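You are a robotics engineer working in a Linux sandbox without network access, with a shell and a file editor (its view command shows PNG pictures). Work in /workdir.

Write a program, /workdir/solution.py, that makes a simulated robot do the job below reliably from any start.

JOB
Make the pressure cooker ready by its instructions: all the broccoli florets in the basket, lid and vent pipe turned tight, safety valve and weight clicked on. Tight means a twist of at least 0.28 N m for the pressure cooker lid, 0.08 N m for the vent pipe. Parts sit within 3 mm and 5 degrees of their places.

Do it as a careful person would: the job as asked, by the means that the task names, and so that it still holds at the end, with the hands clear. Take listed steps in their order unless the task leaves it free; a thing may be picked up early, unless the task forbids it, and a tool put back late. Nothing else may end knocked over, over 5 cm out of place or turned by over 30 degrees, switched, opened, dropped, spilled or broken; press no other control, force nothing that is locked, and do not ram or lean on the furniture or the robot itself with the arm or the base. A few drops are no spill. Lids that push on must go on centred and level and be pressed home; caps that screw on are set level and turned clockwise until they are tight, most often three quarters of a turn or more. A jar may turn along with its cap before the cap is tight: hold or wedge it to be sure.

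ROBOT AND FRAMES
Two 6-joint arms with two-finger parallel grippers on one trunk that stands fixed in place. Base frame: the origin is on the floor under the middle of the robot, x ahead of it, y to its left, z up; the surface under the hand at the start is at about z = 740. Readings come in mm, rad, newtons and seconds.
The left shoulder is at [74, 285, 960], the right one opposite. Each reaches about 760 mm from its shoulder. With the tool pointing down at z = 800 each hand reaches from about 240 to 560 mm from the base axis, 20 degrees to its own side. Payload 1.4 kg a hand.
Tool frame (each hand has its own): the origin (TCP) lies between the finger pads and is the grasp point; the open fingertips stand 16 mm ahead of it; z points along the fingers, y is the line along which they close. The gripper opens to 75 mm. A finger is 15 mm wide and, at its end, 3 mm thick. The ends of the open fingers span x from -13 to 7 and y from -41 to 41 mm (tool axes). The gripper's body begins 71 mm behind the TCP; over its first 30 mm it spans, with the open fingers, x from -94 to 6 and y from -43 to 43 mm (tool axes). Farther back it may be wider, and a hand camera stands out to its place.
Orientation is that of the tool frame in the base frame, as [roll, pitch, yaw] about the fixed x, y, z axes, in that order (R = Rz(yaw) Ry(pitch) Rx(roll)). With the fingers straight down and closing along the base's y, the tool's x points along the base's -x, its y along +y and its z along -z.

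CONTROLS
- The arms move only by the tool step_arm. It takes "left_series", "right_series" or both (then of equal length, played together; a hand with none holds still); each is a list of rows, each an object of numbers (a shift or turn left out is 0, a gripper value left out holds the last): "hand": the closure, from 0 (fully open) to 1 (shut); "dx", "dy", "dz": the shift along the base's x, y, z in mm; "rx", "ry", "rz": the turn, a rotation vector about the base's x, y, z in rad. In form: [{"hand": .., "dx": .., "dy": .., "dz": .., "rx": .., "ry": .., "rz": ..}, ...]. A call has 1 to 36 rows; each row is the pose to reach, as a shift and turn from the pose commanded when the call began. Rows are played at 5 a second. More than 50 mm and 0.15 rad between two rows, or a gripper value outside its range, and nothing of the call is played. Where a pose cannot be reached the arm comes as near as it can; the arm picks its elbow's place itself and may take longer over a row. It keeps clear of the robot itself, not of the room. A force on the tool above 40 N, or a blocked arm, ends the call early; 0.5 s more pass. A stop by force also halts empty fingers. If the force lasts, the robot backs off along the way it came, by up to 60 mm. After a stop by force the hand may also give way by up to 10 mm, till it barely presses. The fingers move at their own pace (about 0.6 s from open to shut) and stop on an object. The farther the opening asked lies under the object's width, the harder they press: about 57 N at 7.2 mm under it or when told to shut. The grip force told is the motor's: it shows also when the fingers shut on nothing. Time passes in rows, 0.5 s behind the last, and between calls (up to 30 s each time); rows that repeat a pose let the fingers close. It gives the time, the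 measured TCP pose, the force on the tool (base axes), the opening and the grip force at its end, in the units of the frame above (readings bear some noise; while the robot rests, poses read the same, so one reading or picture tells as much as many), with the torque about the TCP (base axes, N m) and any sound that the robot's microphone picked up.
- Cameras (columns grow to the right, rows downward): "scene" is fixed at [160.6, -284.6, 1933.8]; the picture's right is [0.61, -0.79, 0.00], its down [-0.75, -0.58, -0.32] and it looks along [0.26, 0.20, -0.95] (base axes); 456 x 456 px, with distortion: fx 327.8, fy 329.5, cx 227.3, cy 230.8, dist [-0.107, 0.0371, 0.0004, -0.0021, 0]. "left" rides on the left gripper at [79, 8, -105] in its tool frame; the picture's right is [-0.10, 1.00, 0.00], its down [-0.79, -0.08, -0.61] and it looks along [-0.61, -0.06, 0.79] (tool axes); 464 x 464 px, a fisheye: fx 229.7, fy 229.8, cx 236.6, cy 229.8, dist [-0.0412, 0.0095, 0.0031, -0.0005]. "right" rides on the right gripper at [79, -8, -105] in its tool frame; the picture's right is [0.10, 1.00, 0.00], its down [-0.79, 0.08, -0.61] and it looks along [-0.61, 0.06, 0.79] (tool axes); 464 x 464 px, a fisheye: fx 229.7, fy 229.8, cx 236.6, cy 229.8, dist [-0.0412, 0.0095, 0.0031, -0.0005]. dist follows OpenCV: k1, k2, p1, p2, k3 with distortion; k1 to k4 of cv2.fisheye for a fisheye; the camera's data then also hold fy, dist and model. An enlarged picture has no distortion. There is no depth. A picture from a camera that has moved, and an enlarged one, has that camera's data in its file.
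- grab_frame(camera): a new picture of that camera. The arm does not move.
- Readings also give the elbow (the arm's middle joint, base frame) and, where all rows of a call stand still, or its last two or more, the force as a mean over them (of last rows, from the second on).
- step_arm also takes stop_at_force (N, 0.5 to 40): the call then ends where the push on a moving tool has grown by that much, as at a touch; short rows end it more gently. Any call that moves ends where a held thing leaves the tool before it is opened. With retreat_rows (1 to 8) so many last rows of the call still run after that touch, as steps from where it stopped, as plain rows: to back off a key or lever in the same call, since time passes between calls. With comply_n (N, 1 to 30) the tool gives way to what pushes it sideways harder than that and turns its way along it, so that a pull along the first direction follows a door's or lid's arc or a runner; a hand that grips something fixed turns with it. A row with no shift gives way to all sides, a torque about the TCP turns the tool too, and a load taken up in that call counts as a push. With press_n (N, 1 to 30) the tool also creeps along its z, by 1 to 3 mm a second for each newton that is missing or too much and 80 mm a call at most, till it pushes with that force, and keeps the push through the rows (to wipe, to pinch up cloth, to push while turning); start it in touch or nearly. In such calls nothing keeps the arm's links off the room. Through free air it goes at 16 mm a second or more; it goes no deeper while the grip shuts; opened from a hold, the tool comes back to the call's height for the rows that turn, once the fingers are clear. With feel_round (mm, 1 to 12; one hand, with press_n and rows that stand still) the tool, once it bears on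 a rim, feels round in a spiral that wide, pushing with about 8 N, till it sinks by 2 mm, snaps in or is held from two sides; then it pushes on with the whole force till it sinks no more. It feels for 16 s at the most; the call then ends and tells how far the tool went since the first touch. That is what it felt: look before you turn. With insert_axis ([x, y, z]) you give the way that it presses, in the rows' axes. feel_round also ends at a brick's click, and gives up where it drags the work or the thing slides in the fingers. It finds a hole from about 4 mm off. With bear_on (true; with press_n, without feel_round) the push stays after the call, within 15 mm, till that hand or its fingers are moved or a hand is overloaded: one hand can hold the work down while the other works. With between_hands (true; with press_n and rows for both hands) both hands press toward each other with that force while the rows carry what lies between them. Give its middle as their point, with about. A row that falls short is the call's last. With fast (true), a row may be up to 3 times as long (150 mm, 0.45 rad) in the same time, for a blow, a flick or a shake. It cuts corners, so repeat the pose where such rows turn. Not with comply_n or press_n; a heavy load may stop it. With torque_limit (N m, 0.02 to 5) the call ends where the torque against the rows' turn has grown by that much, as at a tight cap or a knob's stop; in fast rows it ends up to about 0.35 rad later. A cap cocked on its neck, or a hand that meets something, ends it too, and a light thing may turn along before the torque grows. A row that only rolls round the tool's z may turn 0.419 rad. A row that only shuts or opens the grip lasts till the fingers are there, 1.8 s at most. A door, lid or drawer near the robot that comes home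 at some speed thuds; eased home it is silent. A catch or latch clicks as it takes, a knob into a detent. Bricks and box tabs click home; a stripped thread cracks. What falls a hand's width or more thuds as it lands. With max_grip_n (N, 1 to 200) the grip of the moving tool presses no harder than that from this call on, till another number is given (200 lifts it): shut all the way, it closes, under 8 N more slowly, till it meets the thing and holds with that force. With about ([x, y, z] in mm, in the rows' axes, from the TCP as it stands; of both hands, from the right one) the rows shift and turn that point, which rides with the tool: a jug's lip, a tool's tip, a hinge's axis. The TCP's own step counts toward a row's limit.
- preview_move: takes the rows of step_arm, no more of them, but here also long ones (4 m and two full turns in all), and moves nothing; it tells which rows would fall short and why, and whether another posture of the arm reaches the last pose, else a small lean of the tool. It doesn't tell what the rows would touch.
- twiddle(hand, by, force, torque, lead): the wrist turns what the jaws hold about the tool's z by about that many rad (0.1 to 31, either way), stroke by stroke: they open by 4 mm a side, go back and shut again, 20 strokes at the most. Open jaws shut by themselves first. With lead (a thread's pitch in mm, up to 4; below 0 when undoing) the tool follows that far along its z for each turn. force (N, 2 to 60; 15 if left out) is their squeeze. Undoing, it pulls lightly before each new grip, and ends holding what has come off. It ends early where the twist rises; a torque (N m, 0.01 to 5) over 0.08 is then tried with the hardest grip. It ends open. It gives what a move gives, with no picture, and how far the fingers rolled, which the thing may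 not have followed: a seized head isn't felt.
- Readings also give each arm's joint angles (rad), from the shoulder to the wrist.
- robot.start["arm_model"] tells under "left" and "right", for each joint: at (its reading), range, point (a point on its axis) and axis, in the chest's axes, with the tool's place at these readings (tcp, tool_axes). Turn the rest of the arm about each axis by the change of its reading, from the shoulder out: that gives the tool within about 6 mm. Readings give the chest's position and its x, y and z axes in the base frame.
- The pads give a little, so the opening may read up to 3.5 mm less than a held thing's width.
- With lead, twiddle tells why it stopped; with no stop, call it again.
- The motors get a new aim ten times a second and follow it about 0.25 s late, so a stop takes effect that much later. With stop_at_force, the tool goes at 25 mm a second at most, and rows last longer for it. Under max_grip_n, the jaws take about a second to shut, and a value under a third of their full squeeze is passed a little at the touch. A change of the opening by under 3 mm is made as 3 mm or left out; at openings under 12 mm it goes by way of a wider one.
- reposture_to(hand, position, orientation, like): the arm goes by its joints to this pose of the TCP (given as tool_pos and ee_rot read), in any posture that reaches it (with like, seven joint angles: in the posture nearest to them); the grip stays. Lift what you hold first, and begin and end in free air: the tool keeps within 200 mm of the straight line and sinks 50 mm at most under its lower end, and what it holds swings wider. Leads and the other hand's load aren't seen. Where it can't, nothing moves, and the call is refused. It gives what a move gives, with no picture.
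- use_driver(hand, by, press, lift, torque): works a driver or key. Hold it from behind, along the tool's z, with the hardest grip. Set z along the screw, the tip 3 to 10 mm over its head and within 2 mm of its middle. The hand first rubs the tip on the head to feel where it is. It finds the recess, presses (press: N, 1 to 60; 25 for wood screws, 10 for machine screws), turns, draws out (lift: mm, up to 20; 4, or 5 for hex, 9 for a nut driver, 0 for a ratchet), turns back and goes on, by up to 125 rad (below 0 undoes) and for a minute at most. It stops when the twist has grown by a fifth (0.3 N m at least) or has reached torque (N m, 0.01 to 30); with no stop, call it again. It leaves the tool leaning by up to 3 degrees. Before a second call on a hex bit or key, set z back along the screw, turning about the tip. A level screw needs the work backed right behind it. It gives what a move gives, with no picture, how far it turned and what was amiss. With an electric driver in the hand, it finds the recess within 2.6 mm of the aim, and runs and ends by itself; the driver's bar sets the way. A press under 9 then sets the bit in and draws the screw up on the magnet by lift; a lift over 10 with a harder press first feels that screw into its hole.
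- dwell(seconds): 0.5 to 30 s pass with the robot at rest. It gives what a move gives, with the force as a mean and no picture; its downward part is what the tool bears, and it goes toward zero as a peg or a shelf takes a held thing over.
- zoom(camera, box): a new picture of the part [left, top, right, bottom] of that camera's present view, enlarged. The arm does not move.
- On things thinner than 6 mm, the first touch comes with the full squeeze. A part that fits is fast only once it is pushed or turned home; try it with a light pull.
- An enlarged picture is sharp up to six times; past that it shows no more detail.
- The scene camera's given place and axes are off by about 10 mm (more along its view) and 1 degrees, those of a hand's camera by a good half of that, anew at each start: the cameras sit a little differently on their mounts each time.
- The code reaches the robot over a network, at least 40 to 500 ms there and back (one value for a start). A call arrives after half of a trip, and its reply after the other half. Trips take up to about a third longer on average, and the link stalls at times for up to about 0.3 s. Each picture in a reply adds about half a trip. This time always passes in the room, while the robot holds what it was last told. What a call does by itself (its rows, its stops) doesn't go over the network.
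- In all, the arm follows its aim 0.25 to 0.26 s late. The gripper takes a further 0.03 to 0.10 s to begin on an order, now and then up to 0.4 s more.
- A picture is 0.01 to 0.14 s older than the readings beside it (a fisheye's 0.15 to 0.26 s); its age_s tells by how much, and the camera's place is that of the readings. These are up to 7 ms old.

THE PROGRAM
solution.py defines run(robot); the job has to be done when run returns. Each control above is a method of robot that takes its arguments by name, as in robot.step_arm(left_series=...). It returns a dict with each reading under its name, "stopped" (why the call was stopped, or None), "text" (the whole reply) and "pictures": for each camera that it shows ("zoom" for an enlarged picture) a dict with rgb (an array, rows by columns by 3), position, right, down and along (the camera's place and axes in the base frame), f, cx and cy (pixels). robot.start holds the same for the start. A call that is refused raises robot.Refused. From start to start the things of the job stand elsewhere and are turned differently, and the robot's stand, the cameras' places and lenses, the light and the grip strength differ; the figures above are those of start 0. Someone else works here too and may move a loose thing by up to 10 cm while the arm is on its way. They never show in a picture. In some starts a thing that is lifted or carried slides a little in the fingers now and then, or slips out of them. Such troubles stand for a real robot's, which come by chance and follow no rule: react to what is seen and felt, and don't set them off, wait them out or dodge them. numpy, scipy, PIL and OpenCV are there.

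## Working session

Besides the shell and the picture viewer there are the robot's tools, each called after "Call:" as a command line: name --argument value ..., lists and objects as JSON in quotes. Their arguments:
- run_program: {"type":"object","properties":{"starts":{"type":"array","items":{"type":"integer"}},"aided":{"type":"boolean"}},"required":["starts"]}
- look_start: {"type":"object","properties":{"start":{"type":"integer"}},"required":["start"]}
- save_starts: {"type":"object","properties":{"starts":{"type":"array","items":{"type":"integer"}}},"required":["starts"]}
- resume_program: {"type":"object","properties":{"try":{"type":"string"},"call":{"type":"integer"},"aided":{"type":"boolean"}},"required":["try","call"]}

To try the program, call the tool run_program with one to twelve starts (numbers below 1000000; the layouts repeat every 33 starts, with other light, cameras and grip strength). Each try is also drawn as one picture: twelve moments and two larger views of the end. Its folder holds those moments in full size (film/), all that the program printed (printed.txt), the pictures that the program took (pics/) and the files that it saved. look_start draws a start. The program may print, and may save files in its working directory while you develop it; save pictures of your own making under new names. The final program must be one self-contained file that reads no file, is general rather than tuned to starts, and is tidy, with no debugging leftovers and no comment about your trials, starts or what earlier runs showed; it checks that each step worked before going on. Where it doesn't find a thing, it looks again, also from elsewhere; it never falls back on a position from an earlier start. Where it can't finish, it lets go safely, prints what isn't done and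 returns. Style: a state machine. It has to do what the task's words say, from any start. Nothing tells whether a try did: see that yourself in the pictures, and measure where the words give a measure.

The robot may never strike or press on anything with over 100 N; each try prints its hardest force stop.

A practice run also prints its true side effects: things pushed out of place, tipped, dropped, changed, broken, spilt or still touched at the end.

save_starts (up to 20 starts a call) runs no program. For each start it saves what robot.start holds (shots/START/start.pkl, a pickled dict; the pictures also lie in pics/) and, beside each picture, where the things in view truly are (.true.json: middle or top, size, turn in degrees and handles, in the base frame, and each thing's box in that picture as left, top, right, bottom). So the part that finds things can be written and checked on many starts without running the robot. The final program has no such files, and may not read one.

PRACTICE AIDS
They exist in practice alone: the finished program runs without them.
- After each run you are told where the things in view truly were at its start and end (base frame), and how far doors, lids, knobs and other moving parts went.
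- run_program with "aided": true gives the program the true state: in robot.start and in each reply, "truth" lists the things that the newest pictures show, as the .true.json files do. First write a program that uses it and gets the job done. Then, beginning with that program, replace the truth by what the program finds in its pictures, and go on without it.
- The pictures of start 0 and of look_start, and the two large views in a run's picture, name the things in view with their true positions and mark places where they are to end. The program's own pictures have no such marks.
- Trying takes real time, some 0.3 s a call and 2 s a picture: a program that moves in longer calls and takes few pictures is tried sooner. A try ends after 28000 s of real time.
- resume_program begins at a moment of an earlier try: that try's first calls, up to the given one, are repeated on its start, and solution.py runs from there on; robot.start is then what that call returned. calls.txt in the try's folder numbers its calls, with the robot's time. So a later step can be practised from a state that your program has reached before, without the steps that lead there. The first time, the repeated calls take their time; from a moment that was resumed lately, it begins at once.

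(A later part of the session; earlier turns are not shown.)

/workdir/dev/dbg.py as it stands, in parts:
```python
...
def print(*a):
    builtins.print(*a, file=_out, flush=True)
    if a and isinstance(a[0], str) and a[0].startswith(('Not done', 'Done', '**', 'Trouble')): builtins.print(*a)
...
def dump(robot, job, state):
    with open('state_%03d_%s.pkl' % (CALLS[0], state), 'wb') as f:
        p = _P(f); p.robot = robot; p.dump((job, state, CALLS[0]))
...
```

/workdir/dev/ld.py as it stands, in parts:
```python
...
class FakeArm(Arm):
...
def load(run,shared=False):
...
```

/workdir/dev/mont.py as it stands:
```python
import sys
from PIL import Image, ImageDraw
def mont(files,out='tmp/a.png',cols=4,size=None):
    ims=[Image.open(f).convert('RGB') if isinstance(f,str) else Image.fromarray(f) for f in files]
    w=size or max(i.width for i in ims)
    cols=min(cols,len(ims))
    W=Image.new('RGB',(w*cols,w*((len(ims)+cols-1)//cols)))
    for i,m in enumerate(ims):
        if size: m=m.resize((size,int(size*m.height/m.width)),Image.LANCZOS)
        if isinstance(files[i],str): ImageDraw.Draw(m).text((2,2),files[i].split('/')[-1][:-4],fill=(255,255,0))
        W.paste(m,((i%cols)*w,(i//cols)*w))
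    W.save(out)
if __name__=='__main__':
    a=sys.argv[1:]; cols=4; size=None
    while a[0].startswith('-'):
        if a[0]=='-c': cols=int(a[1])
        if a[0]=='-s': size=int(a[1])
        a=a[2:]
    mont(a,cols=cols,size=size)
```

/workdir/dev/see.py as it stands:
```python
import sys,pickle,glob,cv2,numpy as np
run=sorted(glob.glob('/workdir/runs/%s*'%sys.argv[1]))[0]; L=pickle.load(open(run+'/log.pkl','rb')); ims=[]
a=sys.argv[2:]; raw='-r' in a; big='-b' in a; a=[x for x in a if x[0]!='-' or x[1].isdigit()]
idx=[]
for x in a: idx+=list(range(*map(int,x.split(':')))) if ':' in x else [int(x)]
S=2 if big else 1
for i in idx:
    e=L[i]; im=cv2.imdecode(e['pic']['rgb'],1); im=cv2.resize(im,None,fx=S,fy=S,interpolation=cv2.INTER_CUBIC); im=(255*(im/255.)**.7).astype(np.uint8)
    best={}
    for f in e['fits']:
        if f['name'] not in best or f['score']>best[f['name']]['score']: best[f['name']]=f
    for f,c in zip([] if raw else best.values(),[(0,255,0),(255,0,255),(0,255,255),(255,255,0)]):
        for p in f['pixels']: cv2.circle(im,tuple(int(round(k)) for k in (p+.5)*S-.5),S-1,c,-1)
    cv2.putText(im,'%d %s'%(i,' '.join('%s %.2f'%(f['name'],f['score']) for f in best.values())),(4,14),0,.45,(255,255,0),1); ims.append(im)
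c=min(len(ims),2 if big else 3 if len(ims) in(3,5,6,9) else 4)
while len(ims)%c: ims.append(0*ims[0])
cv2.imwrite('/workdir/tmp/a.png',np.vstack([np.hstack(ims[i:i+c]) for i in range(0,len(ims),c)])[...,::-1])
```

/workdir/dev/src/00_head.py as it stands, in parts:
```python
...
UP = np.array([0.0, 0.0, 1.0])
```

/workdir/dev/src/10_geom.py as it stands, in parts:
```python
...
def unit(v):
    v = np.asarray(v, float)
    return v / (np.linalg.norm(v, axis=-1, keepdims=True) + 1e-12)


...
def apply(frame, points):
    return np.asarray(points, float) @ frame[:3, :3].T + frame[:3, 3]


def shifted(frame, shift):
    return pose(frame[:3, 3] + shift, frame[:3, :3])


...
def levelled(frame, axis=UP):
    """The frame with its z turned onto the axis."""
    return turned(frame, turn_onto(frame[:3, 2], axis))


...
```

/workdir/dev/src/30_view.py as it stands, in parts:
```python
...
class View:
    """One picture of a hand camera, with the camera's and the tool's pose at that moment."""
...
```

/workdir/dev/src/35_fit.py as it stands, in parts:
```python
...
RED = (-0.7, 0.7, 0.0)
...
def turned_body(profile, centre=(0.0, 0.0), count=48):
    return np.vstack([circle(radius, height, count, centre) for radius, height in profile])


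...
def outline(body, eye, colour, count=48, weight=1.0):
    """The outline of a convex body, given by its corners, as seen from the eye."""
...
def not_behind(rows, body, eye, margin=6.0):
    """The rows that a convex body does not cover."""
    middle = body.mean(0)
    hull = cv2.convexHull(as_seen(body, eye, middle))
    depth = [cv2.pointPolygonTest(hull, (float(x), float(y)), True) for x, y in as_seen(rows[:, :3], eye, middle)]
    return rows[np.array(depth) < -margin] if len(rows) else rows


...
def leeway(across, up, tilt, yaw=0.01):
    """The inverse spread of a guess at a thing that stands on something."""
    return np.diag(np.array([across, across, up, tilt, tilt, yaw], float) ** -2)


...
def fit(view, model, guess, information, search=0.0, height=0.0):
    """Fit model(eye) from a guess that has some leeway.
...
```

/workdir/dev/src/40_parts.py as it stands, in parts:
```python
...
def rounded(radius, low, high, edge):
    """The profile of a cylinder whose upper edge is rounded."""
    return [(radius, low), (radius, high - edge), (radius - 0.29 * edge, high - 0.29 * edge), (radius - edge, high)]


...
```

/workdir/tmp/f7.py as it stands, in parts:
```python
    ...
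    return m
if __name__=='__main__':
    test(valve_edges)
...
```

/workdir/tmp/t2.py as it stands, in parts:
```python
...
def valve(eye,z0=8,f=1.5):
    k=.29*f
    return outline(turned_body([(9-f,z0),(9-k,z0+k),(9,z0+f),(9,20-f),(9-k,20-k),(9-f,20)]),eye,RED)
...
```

```bash
cd /workdir && sed -n '/== put_valve/,$p' runs/030_start4/debug.txt | grep -v '^   #' | cut -c1-150 | tail -n +14 | head -60; python3 - <<'E'
import pickle
L=pickle.load(open('/workdir/runs/030_start4/log.pkl','rb'))
last=None
for i in range(134,len(L)):
    e=L[i]; r=[(t['name'].split()[-1],t['centre'],t['yaw'],t['tilt']) for t in e['truth'] or [] if t['name'].split()[-1] in('lid','valve')]
    if r!=last: print(i,r)
    last=r
E
```

```text
   miss [ 0.8 -0.  20. ] [-0.1 -0.2] 0.61
   ~~ ['the left tool went since the first touch: [0.1, -0.3, -0.9]']
   on lid [-1.1 -0.9 -2.1] z 900.2 [354.3 258.5] F [0.9 3.9 8.1] T [  20. -110.   60.] roll 40 open 16.6
   miss [ 1.8 -2.2 18.1] [-0.  -0.1] 0.61
   miss [ 0.1 -0.4 21.8] [-0.8 -0.7] 0.6
   ~~ ['the left tool went since the first touch: [-0.3, 0.1, 0.2]']
   on lid [-1.2 -0.9 -1.1] z 900.5 [352.8 260.9] F [0.7 0.4 7.8] T [ 130. -100.   30.] roll 39 open 16.6
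Trouble: the safety valve does not go onto its seat.
== recover call 555 cpu 44
   shut 16.6 force 57.9 moved [ 0.1 -0.  -0. ] F [ 0.7  0.3 -0.8]
   lid [  0.    0.  105.3] 0.4926988484671707 50.043005495069806
== put_valve call 567 cpu 45
   plan safety valve: left cost 0.5 lean 0 roll 2 spot None
   shut 16.0 force 58.2 moved [ 0.  -0.   0.2] F [-0.2 -0.1 -0.3]
   miss [-2.1  0.  20.5] [-1.1 -0.6] 0.6
   miss [ 0.6  0.  21.4] [-1.2 -0.8] 0.61
   on lid [-1.  -0.8 -1.3] z 904.0 [352.9 259.5] F [-0.1  0.3  0.3] T [10. 20.  0.] roll 40 open 16.6
   miss [ 0.4  1.1 21.5] [-1.1 -0.6] 0.63
   miss [-0.4  0.2 21.2] [-1.2 -0.9] 0.61
   ~~ ['the left tool went since the first touch: [-0.2, 0.0, 0.3]']
   on lid [-1.  -1.1 -1.8] z 900.2 [353.1 261.3] F [ 0.3 -0.4  6.3] T [ 50. -30. -20.] roll 38 open 16.6
   miss [ 0.   2.8 17.8] [-1.3 -1. ] 0.6
   miss [ 0.7  0.6 21.9] [-0.8 -0.8] 0.6
   miss [ 0.  -0.1 21.6] [-0.5 -0.2] 0.6
   ~~ ['the left tool went since the first touch: [-0.1, 0.2, 0.3]']
   on lid [-1.  -1.2 -0.5] z 900.6 [355.1 259.5] F [-2.8  1.2  8.1] T [  50. -200.   70.] roll 38 open 16.6
   miss [ 2.4 -2.2 17.9] [-0.2  0.5] 0.59
   miss [ 0.4 -0.4 21.2] [-0.5 -0. ] 0.58
   ~~ ['the left tool went since the first touch: [-0.2, 0.1, 0.3]']
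   on lid [-1.5 -0.6 -0.2] z 900.7 [354.1 260.1] F [-1.9  2.2  7.1] T [ 70. -40. -10.] roll 39 open 16.6
Trouble: the safety valve does not go onto its seat.
== recover call 626 cpu 49
   shut 16.6 force 57.8 moved [ 0.1 -0.   0.1] F [ 0.6  0.9 -1.7]
   lid [  0.   0. 105.] 0.6372922184302554 48.89430035242464
== put_valve call 637 cpu 50
   plan safety valve: left cost 0.6 lean 0 roll 11 spot None
   shut 16.0 force 57.9 moved [ 1.4 -0.4 -0.3] F [ 0.4 -0.1  0.7]
   miss [-3.9 -0.2 22.4] [-0.7 -0.3] 0.59
   miss [ 1.3  0.8 22.2] [-0.9 -0.8] 0.62
   miss [-0.2 -0.2 20.2] [-0.8 -0.5] 0.61
   on lid [-1.3 -0.7 -0.9] z 903.2 [352.8 261.9] F [ 0.2 -0.4  1.4] T [-20.  30.  10.] roll 40 open 17.0
   miss [ 1.4  0.6 20.7] [-1.3 -0.7] 0.62
   miss [ 0.1 -0.7 21.6] [-0.2 -0.3] 0.59
   ~~ ['the left tool went since the first touch: [-0.3, -0.2, 0.5]']
   on lid [-0.2 -1.5 -2.9] z 900.8 [353.7 260.8] F [-2.3  2.9  8.1] T [ 70. -60. -20.] roll 39 open 16.6
   sits safety valve [0.1 0.4 1.5] 0.019240241853040917 0.05
   sits safety valve [ 0.3 -0.8  2.6] 0.03570481573993517 0.1
   sits safety valve [-0.1  0.5  1.2] 0.011548293816415756 0.05
Trouble: the safety valve does not stand on its seat.
== recover call 683 cpu 53
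   lid [  0.   0. 105.] 0.2623050684422532 49.82979003669463
== put_valve call 685 cpu 53
   plan safety valve: left cost 32.0 lean 0 roll 51 spot (array([337.,  88., 757.]), 'lying')
   plan safety valve: left cost 39.3 lean 0 roll 52 spot (array([337.,  88., 757.]), 'lying')
   plan safety valve: left cost 47.1 lean 0 roll 53 spot (array([337.,  88., 757.]), 'lying')
   plan safety valve: left cost 55.0 lean 0 roll 53 spot (array([337.,  88., 757.]), 'lying')
Trouble: the safety valve cannot be made out.
== finish call 722 cpu 72
Not done: safety valve clicked on, weight clicked on
134 [('lid', [374.0, 301.0, 874.0], 51.0, 0), ('valve', [342.0, 260.0, 886.0], 45.0, 5)]
136 [('lid', [374.0, 301.0, 874.0], 51.0, 0), ('valve', [344.0, 259.0, 908.0], 45.0, 5)]
138 [('lid', [374.0, 301.0, 874.0], 51.0, 0), ('valve', [342.0, 260.0, 911.0], 46.0, 5)]
139 [('lid', [374.0, 301.0, 874.0], 51.0, 0), ('valve', [342.0, 261.0, 886.0], 44.0, 6)]
141 [('lid', [374.0, 301.0, 874.0], 51.0, 0), ('valve', [330.0, 124.0, 782.0], -25.0, 5)]
142 [('lid', [374.0, 301.0, 874.0], 51.0, 0), ('valve', [328.0, 125.0, 758.0], -26.0, 0)]
145 [('lid', [374.0, 301.0, 874.0], 51.0, 0), ('valve', [328.0, 126.0, 787.0], -26.0, 1)]
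146 [('lid', [374.0, 301.0, 874.0], 51.0, 0), ('valve', [338.0, 259.0, 913.0], 42.0, 1)]
148 [('lid', [374.0, 301.0, 874.0], 51.0, 0), ('valve', [341.0, 259.0, 914.0], 43.0, 2)]
149 [('lid', [374.0, 301.0, 874.0], 51.0, 0), ('valve', [341.0, 260.0, 889.0], 42.0, 3)]
151 [('lid', [374.0, 301.0, 874.0], 51.0, 0), ('valve', [342.0, 261.0, 911.0], 42.0, 2)]
153 [('lid', [374.0, 301.0, 874.0], 51.0, 0), ('valve', [341.0, 260.0, 911.0], 42.0, 3)]
154 [('lid', [374.0, 301.0, 874.0], 51.0, 0), ('valve', [341.0, 260.0, 886.0], 43.0, 4)]
156 [('lid', [374.0, 301.0, 874.0], 51.0, 0), ('valve', [341.0, 263.0, 907.0], 44.0, 3)]
158 [('lid', [374.0, 301.0, 874.0], 51.0, 0), ('valve', [342.0, 261.0, 911.0], 44.0, 4)]
159 [('lid', [374.0, 301.0, 874.0], 51.0, 0), ('valve', [342.0, 260.0, 911.0], 44.0, 5)]
160 [('lid', [374.0, 301.0, 874.0], 51.0, 0), ('valve', [342.0, 261.0, 886.0], 43.0, 6)]
162 [('lid', [374.0, 301.0, 874.0], 51.0, 0), ('valve', [344.0, 259.0, 907.0], 43.0, 5)]
164 [('lid', [374.0, 301.0, 874.0], 51.0, 0), ('valve', [342.0, 260.0, 910.0], 43.0, 5)]
165 [('lid', [373.0, 302.0, 874.0], 50.0, 0), ('valve', [341.0, 262.0, 886.0], 43.0, 5)]
167 [('lid', [373.0, 302.0, 874.0], 50.0, 0), ('valve', [429.0, 148.0, 775.0], -17.0, 5)]
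168 [('lid', [373.0, 302.0, 874.0], 50.0, 0), ('valve', [429.0, 153.0, 750.0], -17.0, 0)]
171 [('lid', [373.0, 302.0, 874.0], 50.0, 0), ('valve', [429.0, 153.0, 777.0], -17.0, 0)]
172 [('lid', [373.0, 302.0, 874.0], 50.0, 0), ('valve', [336.0, 261.0, 913.0], 32.0, 2)]
174 [('lid', [373.0, 302.0, 874.0], 50.0, 0), ('valve', [341.0, 262.0, 912.0], 32.0, 2)]
175 [('lid', [373.0, 302.0, 874.0], 50.0, 0), ('valve', [339.0, 261.0, 911.0], 33.0, 3)]
176 [('lid', [373.0, 302.0, 874.0], 50.0, 0), ('valve', [340.0, 262.0, 887.0], 33.0, 4)]
178 [('lid', [373.0, 302.0, 874.0], 50.0, 0), ('valve', [342.0, 262.0, 909.0], 33.0, 3)]
180 [('lid', [373.0, 302.0, 874.0], 50.0, 0), ('valve', [340.0, 261.0, 910.0], 32.0, 5)]
181 [('lid', [372.0, 303.0, 874.0], 49.0, 0), ('valve', [339.0, 263.0, 885.0], 32.0, 6)]
183 [('lid', [372.0, 303.0, 874.0], 49.0, 0), ('valve', [344.0, 259.0, 887.0], 15.0, 45)]
```

```bash
cd /workdir && cat > tmp/k2.py <<'E'
import pickle,numpy as np,glob,re
np.set_printoptions(precision=1,suppress=True,linewidth=200)
for d in sorted(glob.glob('runs/02[2-9]_*')+glob.glob('runs/030_*')):
    try: L=pickle.load(open(d+'/log.pkl','rb'))
    except Exception: continue
    out=[];last=None
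    for i,e in enumerate(L):
        if e['tag']!='put_valve' or not e['truth']: continue
        T={t['name'].split()[-1]:t for t in e['truth']}
        if 'valve' in T and 'lid' in T and 870<T['valve']['centre'][2]<895:
            y=np.radians(T['lid']['yaw']); s=np.array(T['lid']['centre'][:2])-52.4*np.array([np.cos(y),np.sin(y)])
            r='%s z%d t%d o%.0f'%(np.array(T['valve']['centre'][:2])-s,T['valve']['centre'][2],T['valve']['tilt'],e['opening'])
            if r!=last: out.append(r)
            last=r
    if out: print(d[5:],' | '.join(out[:6]))
print([t for t in L[0]['truth'] or []][:0])
L=pickle.load(open('runs/030_start4/log.pkl','rb')); print([t for t in L[116]['truth'] if 'safety' in t['name']])
E
python3 tmp/k2.py; python3 dev/see.py 030_start4 115 116 183 184 185 186 -r
```

```text
022_start11 [ 1.  -0.9] z887 t6 o16 | [-0.  -0.9] z883 t0 o38 | [-0.   0.1] z882 t0 o38
022_start2 [ 0.2 -1.3] z887 t9 o16 | [ 0.2 -0.3] z884 t0 o38 | [0.2 0.7] z882 t0 o38
022_start33 [ 0.6 -1.2] z888 t1 o17 | [-0.4 -1.2] z884 t0 o38 | [-1.4 -0.2] z882 t0 o38
024_start3 [-0.4  0.4] z887 t5 o16 | [-0.4  0.4] z884 t0 o39 | [-0.4  0.4] z882 t0 o38
024_start41 [ 0.9 -1.5] z888 t1 o17 | [-0.1 -0.5] z886 t3 o17 | [-0.1  0.5] z884 t0 o38 | [-0.1 -0.5] z882 t0 o38
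024_start5 [0.3 1.4] z889 t5 o16 | [-0.3 -0.3] z885 t7 o16 | [-1.3  0.7] z884 t0 o38 | [-0.3 -0.3] z882 t0 o38
026_start10 [-0.1 -0.1] z886 t9 o16 | [-0.1 -0.1] z886 t10 o16 | [-0.1 -1.1] z886 t13 o16 | [-0.1 -0.1] z887 t16 o16 | [ 0.5 -1.2] z887 t16 o16 | [ 0.5 -0.2] z888 t20 o16
026_start34 [0.1 0.2] z887 t12 o17 | [-0.8 -0.1] z885 t5 o17 | [-0.8 -0.1] z883 t0 o38 | [-0.8 -0.1] z882 t0 o38
027_start37 [-0.3 -0.7] z888 t1 o16 | [-0.3 -0.7] z884 t1 o16 | [ 0.7 -0.7] z884 t0 o38 | [ 0.7 -0.7] z882 t0 o38
027_start40 [-0.3  0.6] z887 t5 o17 | [-0.3 -0.4] z883 t0 o38 | [-0.3 -0.4] z882 t0 o38
027_start43 [-2.  -1.7] z889 t1 o17 | [-1.   0.3] z884 t0 o38 | [-1.   0.3] z882 t0 o38
029_start40 [ 0.  -1.9] z889 t3 o17 | [-1.   0.1] z885 t4 o17 | [0.  0.1] z884 t0 o38 | [ 0.  -0.9] z882 t0 o38
029_start9 [-0.4 -0.7] z890 t3 o16 | [-0.4  0.3] z885 t1 o16 | [-0.4  0.3] z883 t0 o38 | [-0.4  0.3] z882 t0 o38
030_start4 [ 1.  -0.3] z886 t3 o17 | [1.  0.7] z886 t5 o17 | [ 1.  -0.3] z886 t5 o17 | [1.  0.7] z886 t6 o17 | [-0.  -0.3] z889 t3 o17 | [-0.  -0.3] z886 t4 o17
030_start41 [-0.5 -0.1] z888 t3 o17 | [-0.5 -0.1] z887 t3 o17 | [ 0.5 -0.1] z884 t4 o16 | [-0.5 -0.1] z883 t0 o38 | [-0.5 -0.1] z882 t0 o38
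030_start6 [ 0.2 -0.6] z889 t0 o16 | [ 0.2 -0.6] z886 t4 o16 | [ 0.2 -0.6] z883 t0 o38 | [0.2 0.4] z882 t0 o38
[]
[{'name': 'safety valve', 'centre': [522.0, 322.0, 750.0], 'size': [18.0, 18.0, 20.0], 'yaw': 68.0, 'tilt': 0, 'foot_top_z': [740.0, 760.0]}]
```

View /workdir/tmp/a.png

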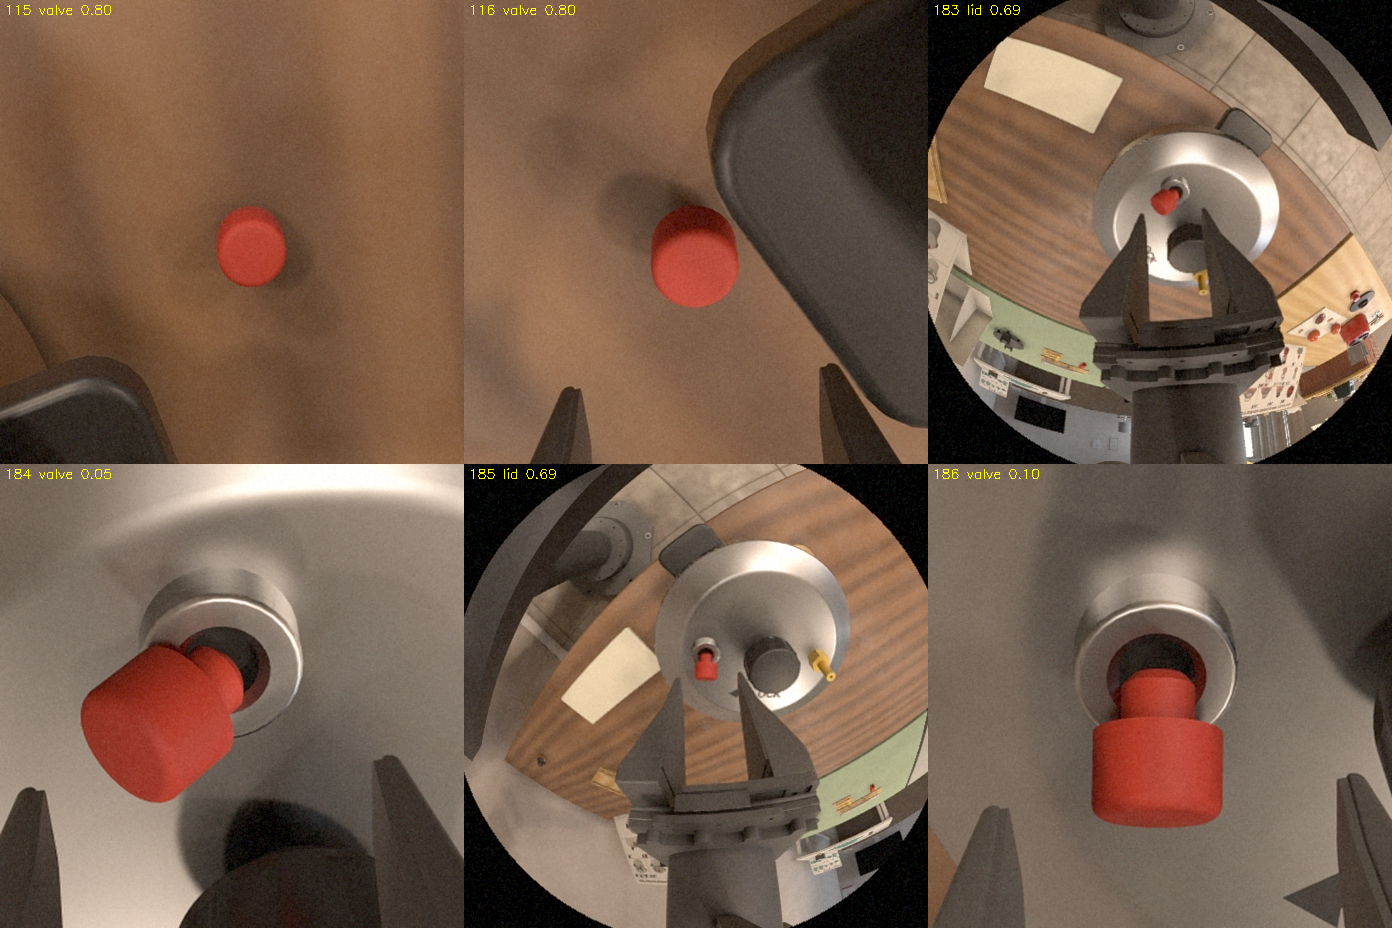

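```bash
cd /workdir; python3 dev/see.py 030_start67 20 21 22 24 25 27 && python3 - <<'E'
import pickle,glob,json,numpy as np
np.set_printoptions(precision=1,suppress=True,linewidth=200)
L=pickle.load(open('/workdir/runs/030_start67/log.pkl','rb'))
for i in range(20,32):
    e=L[i]; print(i,[(t['centre'],t['yaw'],t['tilt']) for t in e['truth'] or [] if t['name'].split()[-1] in('lid',)],e['tool'][:3,3],np.round(e['tool'][:3,2],2),np.round(e['tool'][:3,1],2),e['opening'])
print(np.degrees(L[21]['errors'][:8]),L[21]['errors'][8:11])
for d in sorted(glob.glob('/workdir/shots/*'),key=lambda s:int(s.split('/')[-1])):
    for f in glob.glob(d+'/pics/*scene*.true.json'):
        j=json.load(open(f)); j=j if isinstance(j,list) else j.get('things',j)
        print(d.split('/')[-1],[(t['centre'][:2],round(np.hypot(t['centre'][0]-58,t['centre'][1]-285))) for t in j if t['name'].endswith('lid')],end='; ')
E
```

```text
20 [([740.0, 280.0, 769.0], -162.0, 0)] [658.6 287.  803.1] [ 0.9 -0.  -0.4] [ 0.4 -0.1  0.9] 36.0
21 [([740.0, 280.0, 769.0], -162.0, 0)] [705.  279.2 791.2] [ 0.9 -0.  -0.4] [ 0.4 -0.1  0.9] 36.0
22 [([760.0, 279.0, 769.0], -158.0, 0)] [671.5 280.2 806.2] [ 0.9 -0.  -0.4] [ 0.4 -0.1  0.9] 36.0
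23 [([760.0, 279.0, 769.0], -158.0, 0)] [690.9 278.7 805.4] [ 0.9 -0.  -0.4] [ 0.4 -0.1  0.9] 36.0
24 [([760.0, 279.0, 769.0], -158.0, 0)] [724.7 276.3 792. ] [ 0.9 -0.  -0.4] [ 0.4 -0.1  0.9] 36.0
25 [([769.0, 280.0, 769.0], -159.0, 0)] [708.  277.6 856.3] [ 0.9 -0.  -0.4] [ 0.4 -0.1  0.9] 37.9
26 [([769.0, 280.0, 769.0], -159.0, 0)] [698.5 278.1 804. ] [ 0.9 -0.  -0.4] [ 0.4 -0.1  0.9] 35.0
27 [([769.0, 280.0, 769.0], -159.0, 0)] [733.2 278.  790.9] [ 0.9 -0.  -0.4] [ 0.4 -0.1  0.9] 35.0
28 [([780.0, 280.0, 769.0], -159.0, 0)] [721.1 282.9 853.1] [ 0.9 -0.  -0.4] [ 0.4 -0.1  0.9] 37.9
29 [([780.0, 280.0, 769.0], -159.0, 0)] [709.3 280.6 800.6] [ 0.9 -0.  -0.4] [-0.4  0.1 -0.9] 35.0
30 [([780.0, 280.0, 769.0], -159.0, 0)] [742.5 279.9 785. ] [ 0.9 -0.  -0.4] [-0.4  0.1 -0.9] 35.0
31 [([787.0, 279.0, 769.0], -159.0, 0)] [728.4 283.5 857.2] [ 0.9 -0.  -0.3] [-0.3  0.1 -0.9] 37.9
[ 0.3 -0.3 -0.3  0.  -0.4 -1.3 -0.5 -3.4] [-0.7 -2.3  1. ]
0 [([571.0, 404.0], 527)]; 1 [([740.0, 280.0], 682)]; 2 [([745.0, 379.0], 693)]; 3 [([668.0, 444.0], 630)]; 4 [([720.0, 348.0], 665)]; 5 [([540.0, 392.0], 494)]; 6 [([754.0, 295.0], 696)]; 7 [([665.0, 478.0], 637)]; 8 [([646.0, 339.0], 590)]; 9 [([671.0, 343.0], 616)]; 10 [([543.0, 340.0], 488)]; 11 [([790.0, 476.0], 757)]; 
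```

View /workdir/tmp/a.png

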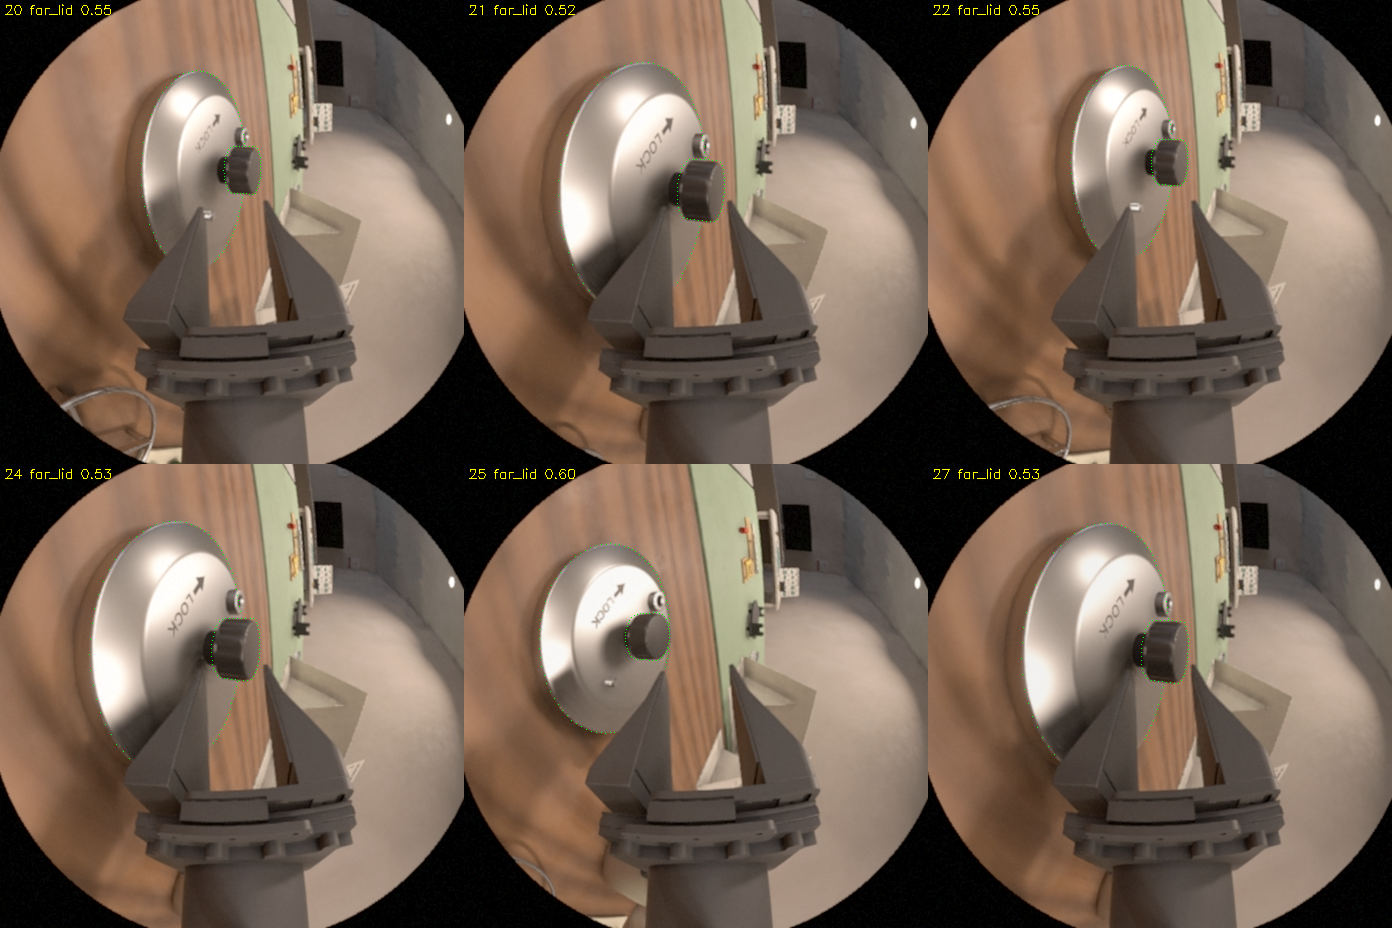

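```bash
cd /workdir && cat dev/src/20_kin.py; cat dev/st.py; grep -l far_lid runs/02[2-9]*/debug.txt runs/030*/debug.txt | while read f; do echo $f; sed -n '/== draw_lid/,/== clear_way/p' $f | grep 'far_lid\|shut\|!!' | cut -c1-100 | head -5; done
```

```text
# ---------------------------------------------------------------- the arm's reach and the hand's shape

UPPER_ARM, FOREARM, FOREARM_BEND, SHOULDER_OUT = 264.0, 252.2, 0.240, 20.0
WRIST_DROP, HAND_LENGTH, HAND_CRANK = 73.9, 166.4, 45.0
FINGERTIP = 16.0
FULL_OPENING = 75.0
FOREARM_BALLS = np.tile([52.0, 0.0], (6, 1))


class Reach:
    """Where one arm can put its tool. A posture is azimuth, radius, height, pitch, side lean and roll."""

    def __init__(self, foot):
        self.foot = np.array(foot, float)

    def distance(self, place):
        return flat_distance(place, self.foot)

    def bearing(self, place):
        return heading(np.subtract(place[:2], self.foot[:2]))

    def posture(self, tools):
        cross = tools[..., :3, :] @ [-HAND_CRANK, 0, -HAND_LENGTH, 1] - self.foot
        azimuth = np.arctan2(cross[..., 1], cross[..., 0])
        cos, sin = np.cos(azimuth), np.sin(azimuth)
        x, z = [(cos * tools[..., 0, k] + sin * tools[..., 1, k], cos * tools[..., 1, k] - sin * tools[..., 0, k],
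                 tools[..., 2, k]) for k in (0, 2)]
        pitch, side = np.arctan2(z[0], -z[2]), np.arcsin(np.clip(z[1], -1, 1))
        ahead, over = np.cos(pitch) * x[0] + np.sin(pitch) * x[2], np.cos(pitch) * x[2] - np.sin(pitch) * x[0]
        roll = np.arctan2(-np.cos(side) * x[1] - np.sin(side) * over, -ahead)
        return np.array([azimuth, np.hypot(cross[..., 0], cross[..., 1]), cross[..., 2], pitch, side, roll])

    def tool(self, posture):
        azimuth, radius, height, pitch, side, roll = posture
        axes = turn(azimuth * UP) @ turn([0, -pitch, 0]) @ turn([side, 0, 0]) @ tool_axes(roll)
        cross = self.foot + radius * toward(azimuth) + height * UP
        return pose(cross + axes @ [HAND_CRANK, 0, HAND_LENGTH], axes)

    @staticmethod
    def fold(radius, height, pitch):
        """The wrist's place out from and over the shoulder, the upper arm's angle and the elbow's bend."""
        out = radius - WRIST_DROP * np.sin(pitch) - SHOULDER_OUT
        up = height + WRIST_DROP * np.cos(pitch)
        cosine = (out ** 2 + up ** 2 - UPPER_ARM ** 2 - FOREARM ** 2) / (2 * UPPER_ARM * FOREARM)
        bend = np.arccos(np.clip(cosine, -1, 1))
        shoulder = np.arctan2(out, up) - np.arctan2(FOREARM * np.sin(bend), UPPER_ARM + FOREARM * np.cos(bend))
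        return out, up, shoulder, bend

    def joints(self, tool):
        """A point on each joint's axis, and the axis."""
        azimuth, radius, height, pitch, _, _ = self.posture(tool)
        out, up, shoulder, _ = self.fold(radius, height, pitch)
        ahead, across = toward(azimuth), toward(azimuth + np.pi / 2)
        root = self.foot + SHOULDER_OUT * ahead
        cross = self.foot + radius * ahead + height * UP
        return [(self.foot, UP), (root, across),
                (root + UPPER_ARM * (np.sin(shoulder) * ahead + np.cos(shoulder) * UP), across),
                (root + out * ahead + up * UP, across),
                (cross, np.cos(pitch) * ahead + np.sin(pitch) * UP), (cross, tool[:3, 2])]

    def forearm(self, tools):
        """The middles of the balls that fill the forearm, from the wrist to the elbow."""
        azimuth, radius, height, pitch, _, _ = self.posture(tools)[..., None]
        out, up, shoulder, _ = self.fold(radius, height, pitch)
        shares = np.linspace(0, 1, len(FOREARM_BALLS))
        out = SHOULDER_OUT + out + shares * (UPPER_ARM * np.sin(shoulder) - out)
        up = up + shares * (UPPER_ARM * np.cos(shoulder) - up)
        return self.foot + np.stack([out * np.cos(azimuth), out * np.sin(azimuth), up], -1)

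    def slack(self, tools):
        """How far the poses are inside the arm's limits, in mm (a hundredth of a rad counts as one)."""
        _, radius, height, pitch, side, roll = self.posture(tools)
        out, up, shoulder, bend = self.fold(radius, height, pitch)
        elbow = bend + FOREARM_BEND
        wrist = np.pi - pitch - shoulder - elbow
        joints = np.min([2.95 - elbow, shoulder + 0.6, 1.51 - abs(wrist), 1.35 - abs(side), 1.96 - abs(roll)], 0)
        return np.min([UPPER_ARM + FOREARM - 7 - np.hypot(out, up), out - 110, 100 * joints], 0)


def hand_shape(opening):
    """Balls (x, y, z, radius, allowance) in the tool frame that fill the fingers, the gripper's body and the camera.

    The allowance counts as clearance: the fingertips are placed better than the rest and have to come close.
    """
    balls = []
    for side in (-1, 1):
        for x, z, thick, radius in ((-2, 13, 3, 3), (2, 2, 5, 4), (-9, 2, 5, 4), (0, -16, 12, 6), (-17, -16, 10, 6),
                                    (-2, -38, 22, 9), (-38, -38, 16, 8), (-8, -60, 34, 10), (-45, -60, 30, 10),
                                    (-66, -56, 16, 8), (-86, -70, 20, 9)):
            balls.append((x, side * (opening / 2 + max(thick - radius, radius / 2)), z, radius))
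        balls += [(x, side * 32, -88, 13) for x in (-6, -44, -82)]
    balls += [(-44, 0, -120, 32), (-44, 0, -166, 34), (-90, 0, -180, 40), (-44, 0, -230, 45)]
    balls += [(x, 0, -135 + 0.16 * (x + 16), 8) for x in (0, 20, 40, 60)] + [(88, 0, -116, 26)]
    balls = np.array(balls, float)
    return np.column_stack([balls, np.clip(0.15 * (balls[:, 2] + 30), 0, 6)])


def carried(tools, balls):
    """For each pose of the tool, the middles of the balls that ride with it."""
    return np.einsum("...ij,nj->...ni", tools[..., :3, :3], balls[:, :3]) + tools[..., None, :3, 3]


def fingertips(opening):
    """The foremost corners of the fingers in the tool frame."""
    return np.array([(x, side * (opening / 2 + 1), z) for x, z in ((6.8, 16.8), (-4.6, 16.7), (-19, 0)) for side in (-1, 1)])


def hand_blocks(opening):
    """Convex blocks in the tool frame that cover what the hand camera sees of its own hand."""
    tip = [(7, 0, 17), (8, 2, 15), (8.5, 6.5, -13.5), (8.5, 0, -13.5), (-5, 0, 17), (-19, 0, 0), (-31, 0, -13.5)]
    root = [(8.5, 6.5, -13.5), (8.5, 0, -13.5), (-31, 0, -13.5), (9.5, 22.5, -52), (10, 26, -68), (10, 0, -68),
            (-44, 0, -29.5), (-90, 0, -68), (-90, 20, -68)]
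    blocks = [(np.array(block) + [0, opening / 2, 0]) * [1, side, 1] for block in (tip, root) for side in (-1, 1)]
    for xs, ys, zs in (((-94, 10), (-50, 50), (-105, -60)), ((-76, -10), (-34, 34), (-190, -100))):
        blocks.append(np.array([(x, y, z) for x in xs for y in ys for z in zs], float))
    return blocks
# offline: job=state('027_start9/state_148_put_florets')
exec(open('/workdir/dev/ld.py').read())
class _U(pickle.Unpickler):
    def persistent_load(self,k): return None if k=='robot' else globals()[k]
def state(path):
    job,_,_=_U(open(glob.glob('/workdir/runs/'+path+'*')[0],'rb')).load(); return job
runs/022_start11/debug.txt
   #20 far_lid s0.55 v0.86 at [810.1 478.3 740.3] tilt [-0.1 -1. ] d [16.  14.1  0.3] 
   #21 far_lid s0.60 v0.88 at [812.3 474.5 741.5] tilt [-0.5 -0.5] d [ 2.2 -2.8  1.5] 
   #22 far_lid s0.59 v0.83 at [811.  475.7 742.8] tilt [-0.7 -0.3] d [-0.9  1.5  2.2] 
   shut 21.2 force 55.0 moved [-2.2  0.8 -5.7] F [0.9 0.4 5.2]
   !! stopped left stopped in row 5 (left hand): the held thing left the tool; the commanded pose is
runs/022_start2/debug.txt
   #20 far_lid s0.55 v0.90 at [751.5 379.8 745.4] tilt [-0.9  0.4] d [ 6.7 -5.1  5.4] 
   #21 far_lid s0.53 v0.86 at [753. 380. 743.] tilt [-0.8  0.6] d [0.7 0.5 1.5] 
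   shut 24.3 force 57.0 moved [ 0.1 -0.1  0.3] F [0.8 0.7 0.3]
   #22 far_lid s0.58 v1.00 at [720.5 377.3 739.5] tilt [0.6 0.6] d [ 9.1  3.5 -2.8] 
runs/024_start1/debug.txt
   #20 far_lid s0.13 v0.91 at [745.7 283.4 745.8] tilt [0.2 0.1] d [6.1 9.1 5.8] 
   #21 far_lid s0.62 v0.93 at [824.4 241.6 737.7] tilt [-0.4  1.2] d [ 4.4 -1.4 -2.3] 
   #22 far_lid s0.49 v0.83 at [822.4 246.4 742.3] tilt [-0.3  0.3] d [-2.   4.9  4.6] 
   #23 far_lid s0.49 v0.80 at [822.4 246.  741.6] tilt [-0.4 -0.1] d [-0.1 -0.7  1.3] 
   shut 23.8 force 49.4 moved [-0.5 -0.5 -2.3] F [-3.   0.6  0.9]
runs/024_start6/debug.txt
   #20 far_lid s0.58 v0.90 at [761.8 294.9 744.8] tilt [-0.6  0.7] d [12.1 -3.9  4.8] 
   #21 far_lid s0.56 v0.86 at [762.7 295.5 742.9] tilt [-0.7  0.8] d [0.2 0.8 1.5] 
   shut 24.2 force 52.5 moved [0.7 0.5 0.4] F [-2.5 -0.1  0.3]
   !! stopped left stopped in row 13 (left hand): the held thing left the tool; the commanded pose i
   #22 far_lid s0.60 v0.97 at [751.6 293.1 740.1] tilt [0.1 0.3] d [22.7  1.7 -0.6] 
runs/026_start34/debug.txt
   #20 far_lid s0.56 v0.89 at [754.2 265.6 737.8] tilt [-0.2  1.1] d [16.3 -6.7 -2.2] 
   #21 far_lid s0.52 v0.85 at [753.9 267.3 740.9] tilt [-0.5  0.8] d [-0.2  0.7  1.4] 
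   shut 23.5 force 50.2 moved [-1.1  0.4 -4.5] F [0.8 0.5 2.4]
   #22 far_lid s0.61 v0.83 at [729.7 279.3 739.3] tilt [-0.   0.3] d [-1.2  0.2 -1.8] 
runs/030_start6/debug.txt
   #20 far_lid s0.57 v0.90 at [761.1 294.7 744.7] tilt [-0.5  0.6] d [11.7 -3.6  4.7] 
   #21 far_lid s0.55 v0.86 at [761.9 295.6 742.4] tilt [-0.4  0.7] d [0. 1. 1.] 
   shut 24.6 force 52.1 moved [ 0.3 -0.1  0.3] F [-2.9  0.6  1.9]
   !! stopped left stopped in row 13 (left hand): the held thing left the tool; the commanded pose i
   #22 far_lid s0.61 v0.96 at [748.9 294.8 740.5] tilt [0.5 0.1] d [22.7 -1.3 -0.9] 
runs/030_start67/debug.txt
   #20 far_lid s0.55 v0.90 at [754.8 268.6 738.9] tilt [-0.1  1.1] d [14.2 -7.2 -1.1] 
   #21 far_lid s0.52 v0.86 at [754.3 268.5 741.1] tilt [-0.   0.8] d [-0.6 -1.1  1.3] 
   shut 0.0 force 38.8 moved [-2.8 -0.4 -8.3] F [-0.1 -0.7  1.7]
   #22 far_lid s0.55 v0.91 at [774.8 267.  739.6] tilt [-0.1  0.8] d [20.2 -2.2 -0.9] 
   #23 far_lid s0.55 v0.88 at [774.8 268.4 740.1] tilt [-0.1  0.5] d [-0.2  0.7  0.4] 
```

```bash
cd /workdir; cat dev/src/10_geom.py | sed -n 1,115p; cat tmp/h1.py | head -40
```

```text
# ---------------------------------------------------------------- geometry

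class Trouble(Exception):
    """A step did not work out."""


def norm(v):
    return float(np.linalg.norm(v))


def unit(v):
    v = np.asarray(v, float)
    return v / (np.linalg.norm(v, axis=-1, keepdims=True) + 1e-12)


def wrap(angle):
    return (angle + np.pi) % (2 * np.pi) - np.pi


def heading(v):
    return float(np.arctan2(v[1], v[0]))


def toward(angle):
    return np.array([np.cos(angle), np.sin(angle), 0.0])


def turn(vector):
    return cv2.Rodrigues(np.asarray(vector, float))[0]


def turn_vector(matrix):
    return Rotation.from_matrix(matrix).as_rotvec()


def turn_onto(a, b):
    """The shortest turn that takes direction a to direction b."""
    axis = np.cross(a, b)
    return turn(unit(axis) * np.arctan2(norm(axis), np.dot(a, b)))


def pose(place, axes=None):
    result = np.eye(4)
    result[:3, 3] = place
    if axes is not None:
        result[:3, :3] = axes
    return result


def inverse(frame):
    return pose(-frame[:3, :3].T @ frame[:3, 3], frame[:3, :3].T)


def spun(frame, angles):
    """The frame turned about its own z by each of the angles."""
    return frame @ np.array([pose(np.zeros(3), turn(angle * UP)) for angle in angles])


def apply(frame, points):
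    return np.asarray(points, float) @ frame[:3, :3].T + frame[:3, 3]


def shifted(frame, shift):
    return pose(frame[:3, 3] + shift, frame[:3, :3])


def raised(frame, height):
    return pose(height * UP) @ frame


def backed(tool, distance):
    return tool @ pose(-distance * UP)


def turned(frame, matrix, about=None):
    """The frame turned by a matrix in the base's axes, about a point or its own origin."""
    about = frame[:3, 3] if about is None else about
    return pose(about + matrix @ (frame[:3, 3] - about), matrix @ frame[:3, :3])


def blend(a, b, share):
    matrix = turn(share * turn_vector(b[:3, :3] @ a[:3, :3].T))
    return pose(a[:3, 3] + share * (b[:3, 3] - a[:3, 3]), matrix @ a[:3, :3])


def gap(a, b):
    """Distance and angle between two poses."""
    return norm(a[:3, 3] - b[:3, 3]), norm(turn_vector(a[:3, :3] @ b[:3, :3].T))


def levelled(frame, axis=UP):
    """The frame with its z turned onto the axis."""
    return turned(frame, turn_onto(frame[:3, 2], axis))


def tilt_of(frame):
    return float(np.arccos(np.clip(frame[2, 2], -1, 1)))


def flat_distance(a, b):
    return norm(np.subtract(a[:2], b[:2]))


def tool_axes(yaw, lean=0.0, lean_to=None):
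    """Fingers down with the camera looking toward yaw, then leaning to point toward lean_to."""
    lean_to = yaw if lean_to is None else lean_to
    return turn(lean * toward(lean_to - np.pi / 2)) @ turn(yaw * UP) @ np.diag([-1.0, 1.0, -1.0])


def circle(radius, height=0.0, count=24, centre=(0.0, 0.0)):
    angle = np.arange(count) * 2 * np.pi / count
    return np.stack([centre[0] + radius * np.cos(angle), centre[1] + radius * np.sin(angle),
                     np.full(count, float(height))], 1)
exec(open('dev/refit.py').read().replace('from ld import *',open('dev/ld.py').read()))
import collections
C=pickle.load(open('tmp/small.pkl','rb'))
for c in C:
    a=FakeArm(c['side'],c['mount'],c['errors']); a.reading=c['tool']; a.opening=c['opening']; c['v']=View(c['pic'],a)
def line_edges(a,b,count,colour,weight=1):
    share=(np.arange(count)[:,None]+.5)/count
    return edges(a+share*(b-a),unit(b-a),unit((a+b)*[1,1,0]),colour,weight)
def creases(eye,w=1):
    low,high=PIPE_NUT[:6],PIPE_NUT[6:]
    normals=unit((low+np.roll(low,-1,0)))
    facing=np.sum(normals*(eye-low),1)>0
    rows=[]
    for k in range(6):
        if facing[k] and eye[2]>12: rows.append(line_edges(high[k],high[(k+1)%6],5,ANY,w))
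        if facing[k] and eye[2]<0: rows.append(line_edges(low[k],low[(k+1)%6],5,ANY,w))
        if facing[k] and facing[k-1]: rows.append(line_edges(low[k],high[k],5,ANY,w))
    return np.vstack(rows) if rows else np.zeros((0,13))
def bore(eye,w=1):
    return rim(1.45,32,DARK,12,w) if unit(eye-32*UP)[2]>.35 else np.zeros((0,13))
def top(eye,w=1):
    return rim(4.45,32,ANY,24,w) if unit(eye-32*UP)[2]>.2 else np.zeros((0,13))
def run(models,kinds,up=3,show=None):
  for name,m in models.items():
    out=[]
    for kind in kinds:
        E=[];S=[];bad=[]
        for c in C:
            if c['nm']!='pipe' or c['kind']!=kind: continue
            f=c['f']['frame']; t=c['t']; v=c['v']
            g=levelled(f) if kind!='lying' else f
            # start on the line of sight at the true height
            mid=apply(g,16*UP); ray=unit(mid-v.eye); zt=t['centre'][2]+(0 if kind!='lying' else .5)
            g=shifted(g,ray*(zt-mid[2])/ray[2])
            fs=[fit(v,m,gg,leeway(6,up,.025,.2),6,12) for gg in spun(g,rad([0,20,-20]))]
            fr=max(fs,key=lambda x:x.score)
            err=(apply(fr.frame,16*UP)-apply(g,16*UP))@ray
            E.append(err);S.append(fr.score); c['r']=fr; c['e']=err
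        E=np.array(E); out.append('%s n%d depth %.1f+-%.1f max %.1f s%.2f/%.2f'%(kind,len(E),E.mean(),E.std(),np.abs(E).max(),np.mean(S),min(S)))
    print('%-14s'%name,' | '.join(out),flush=True)
```

```bash
cd /workdir && cat > tmp/k3.py <<'E'
exec(open('dev/refit.py').read().replace('from ld import *',open('dev/ld.py').read()))
import os
if not os.path.exists('tmp/valve.pkl'):
    C=[]
    for d in sorted(glob.glob('runs/02[2-9]_*')+glob.glob('runs/030_*')):
        try: L=pickle.load(open(d+'/log.pkl','rb'))
        except Exception: continue
        n=collections.Counter()
        for i,e in enumerate(L):
            fs=[f for f in e['fits'] if f['name']=='valve']
            T=[t for t in e['truth'] or [] if t['name']=='safety valve']
            if not fs or not T: continue
            f=max(fs,key=lambda f:f['score']); t=T[0]
            kind='odd' if t['tilt']>25 else 'hand' if e['opening']<20 else 'seat' if t['centre'][2]>870 else 'table'
            n[kind]+=1
            if n[kind]<=3: C.append(dict(e,f=f,t=t,kind=kind,run=d,i=i,fits=None,truth=None))
    pickle.dump(C,open('tmp/valve.pkl','wb'))
C=pickle.load(open('tmp/valve.pkl','rb'))
for c in C:
    c['pic']=dict(c['pic'],rgb=cv2.imdecode(c['pic']['rgb'],1))
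    a=FakeArm(c['side'],c['mount'],c['errors']); a.reading=c['tool']; a.opening=c['opening']; c['v']=View(c['pic'],a)
def mk(cap,stem):
    cap=turned_body(cap); st=stem and turned_body(stem,count=24)
    def m(eye):
        if stem is None: return outline(cap,eye,RED)
        return np.vstack([not_behind(outline(cap,eye,RED),st,eye,0) if True else 0, not_behind(outline(st,eye,RED,24),cap,eye,2)])
    return m
def run(models):
  for name,m in models.items():
    out=[]
    for kind in ('table','hand','seat'):
        E=[];S=[]
        for c in C:
            if c['kind']!=kind or c['t']['tilt']>3: continue
            g=levelled(c['f']['frame']); t=c['t']; v=c['v']
            mid=apply(g,10*UP); ray=unit(mid-v.eye)
            g=shifted(g,ray*(t['centre'][2]-mid[2])/ray[2])
            fr=fit(v,m[kind=='seat'],g,leeway(5,4,.01,.2),5,14)
            E.append((apply(fr.frame,10*UP)-apply(g,10*UP))[2]);S.append(fr.score)
        E=np.array(E); out.append('%s n%d dz %.1f+-%.1f max %.1f s%.2f/%.2f'%(kind,len(E),E.mean(),E.std(),np.abs(E).max(),np.mean(S),min(S)))
    print('%-10s'%name,' | '.join(out),flush=True)
if __name__=='__main__':
  M={'old':(valve_edges,valve_edges)}
  for low,edge in((7,1.6),(7,2.2),(7.5,1.6),(6.5,1.6)):
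    cap=rounded(9,low,20,edge); M['%s %s'%(low,edge)]=(mk(cap,[(4.2,0),(5.1,1),(5.1,low)]),mk(cap,None))
  run(M)
E
python3 tmp/k3.py
```

```text
old        table n51 dz -0.9+-0.9 max 3.1 s0.74/0.25 | hand n36 dz -1.9+-1.1 max 3.8 s0.65/0.50 | seat n28 dz -0.2+-1.3 max 2.6 s0.79/0.71
7 1.6      table n51 dz -2.5+-1.2 max 4.6 s0.72/0.25 | hand n36 dz -4.2+-1.5 max 6.6 s0.66/0.48 | seat n28 dz -2.1+-1.2 max 4.8 s0.69/0.57
7 2.2      table n51 dz -1.3+-1.0 max 3.3 s0.74/0.25 | hand n36 dz -2.9+-1.2 max 5.1 s0.66/0.52 | seat n28 dz -0.7+-1.3 max 3.3 s0.74/0.64
7.5 1.6    table n51 dz -1.8+-1.0 max 3.9 s0.75/0.25 | hand n36 dz -3.1+-1.2 max 5.3 s0.66/0.53 | seat n28 dz -1.3+-1.3 max 3.9 s0.76/0.67
6.5 1.6    table n51 dz -3.0+-1.4 max 5.4 s0.67/0.25 | hand n36 dz -5.1+-1.8 max 7.9 s0.68/0.48 | seat n28 dz -2.0+-1.5 max 5.7 s0.60/0.53
```

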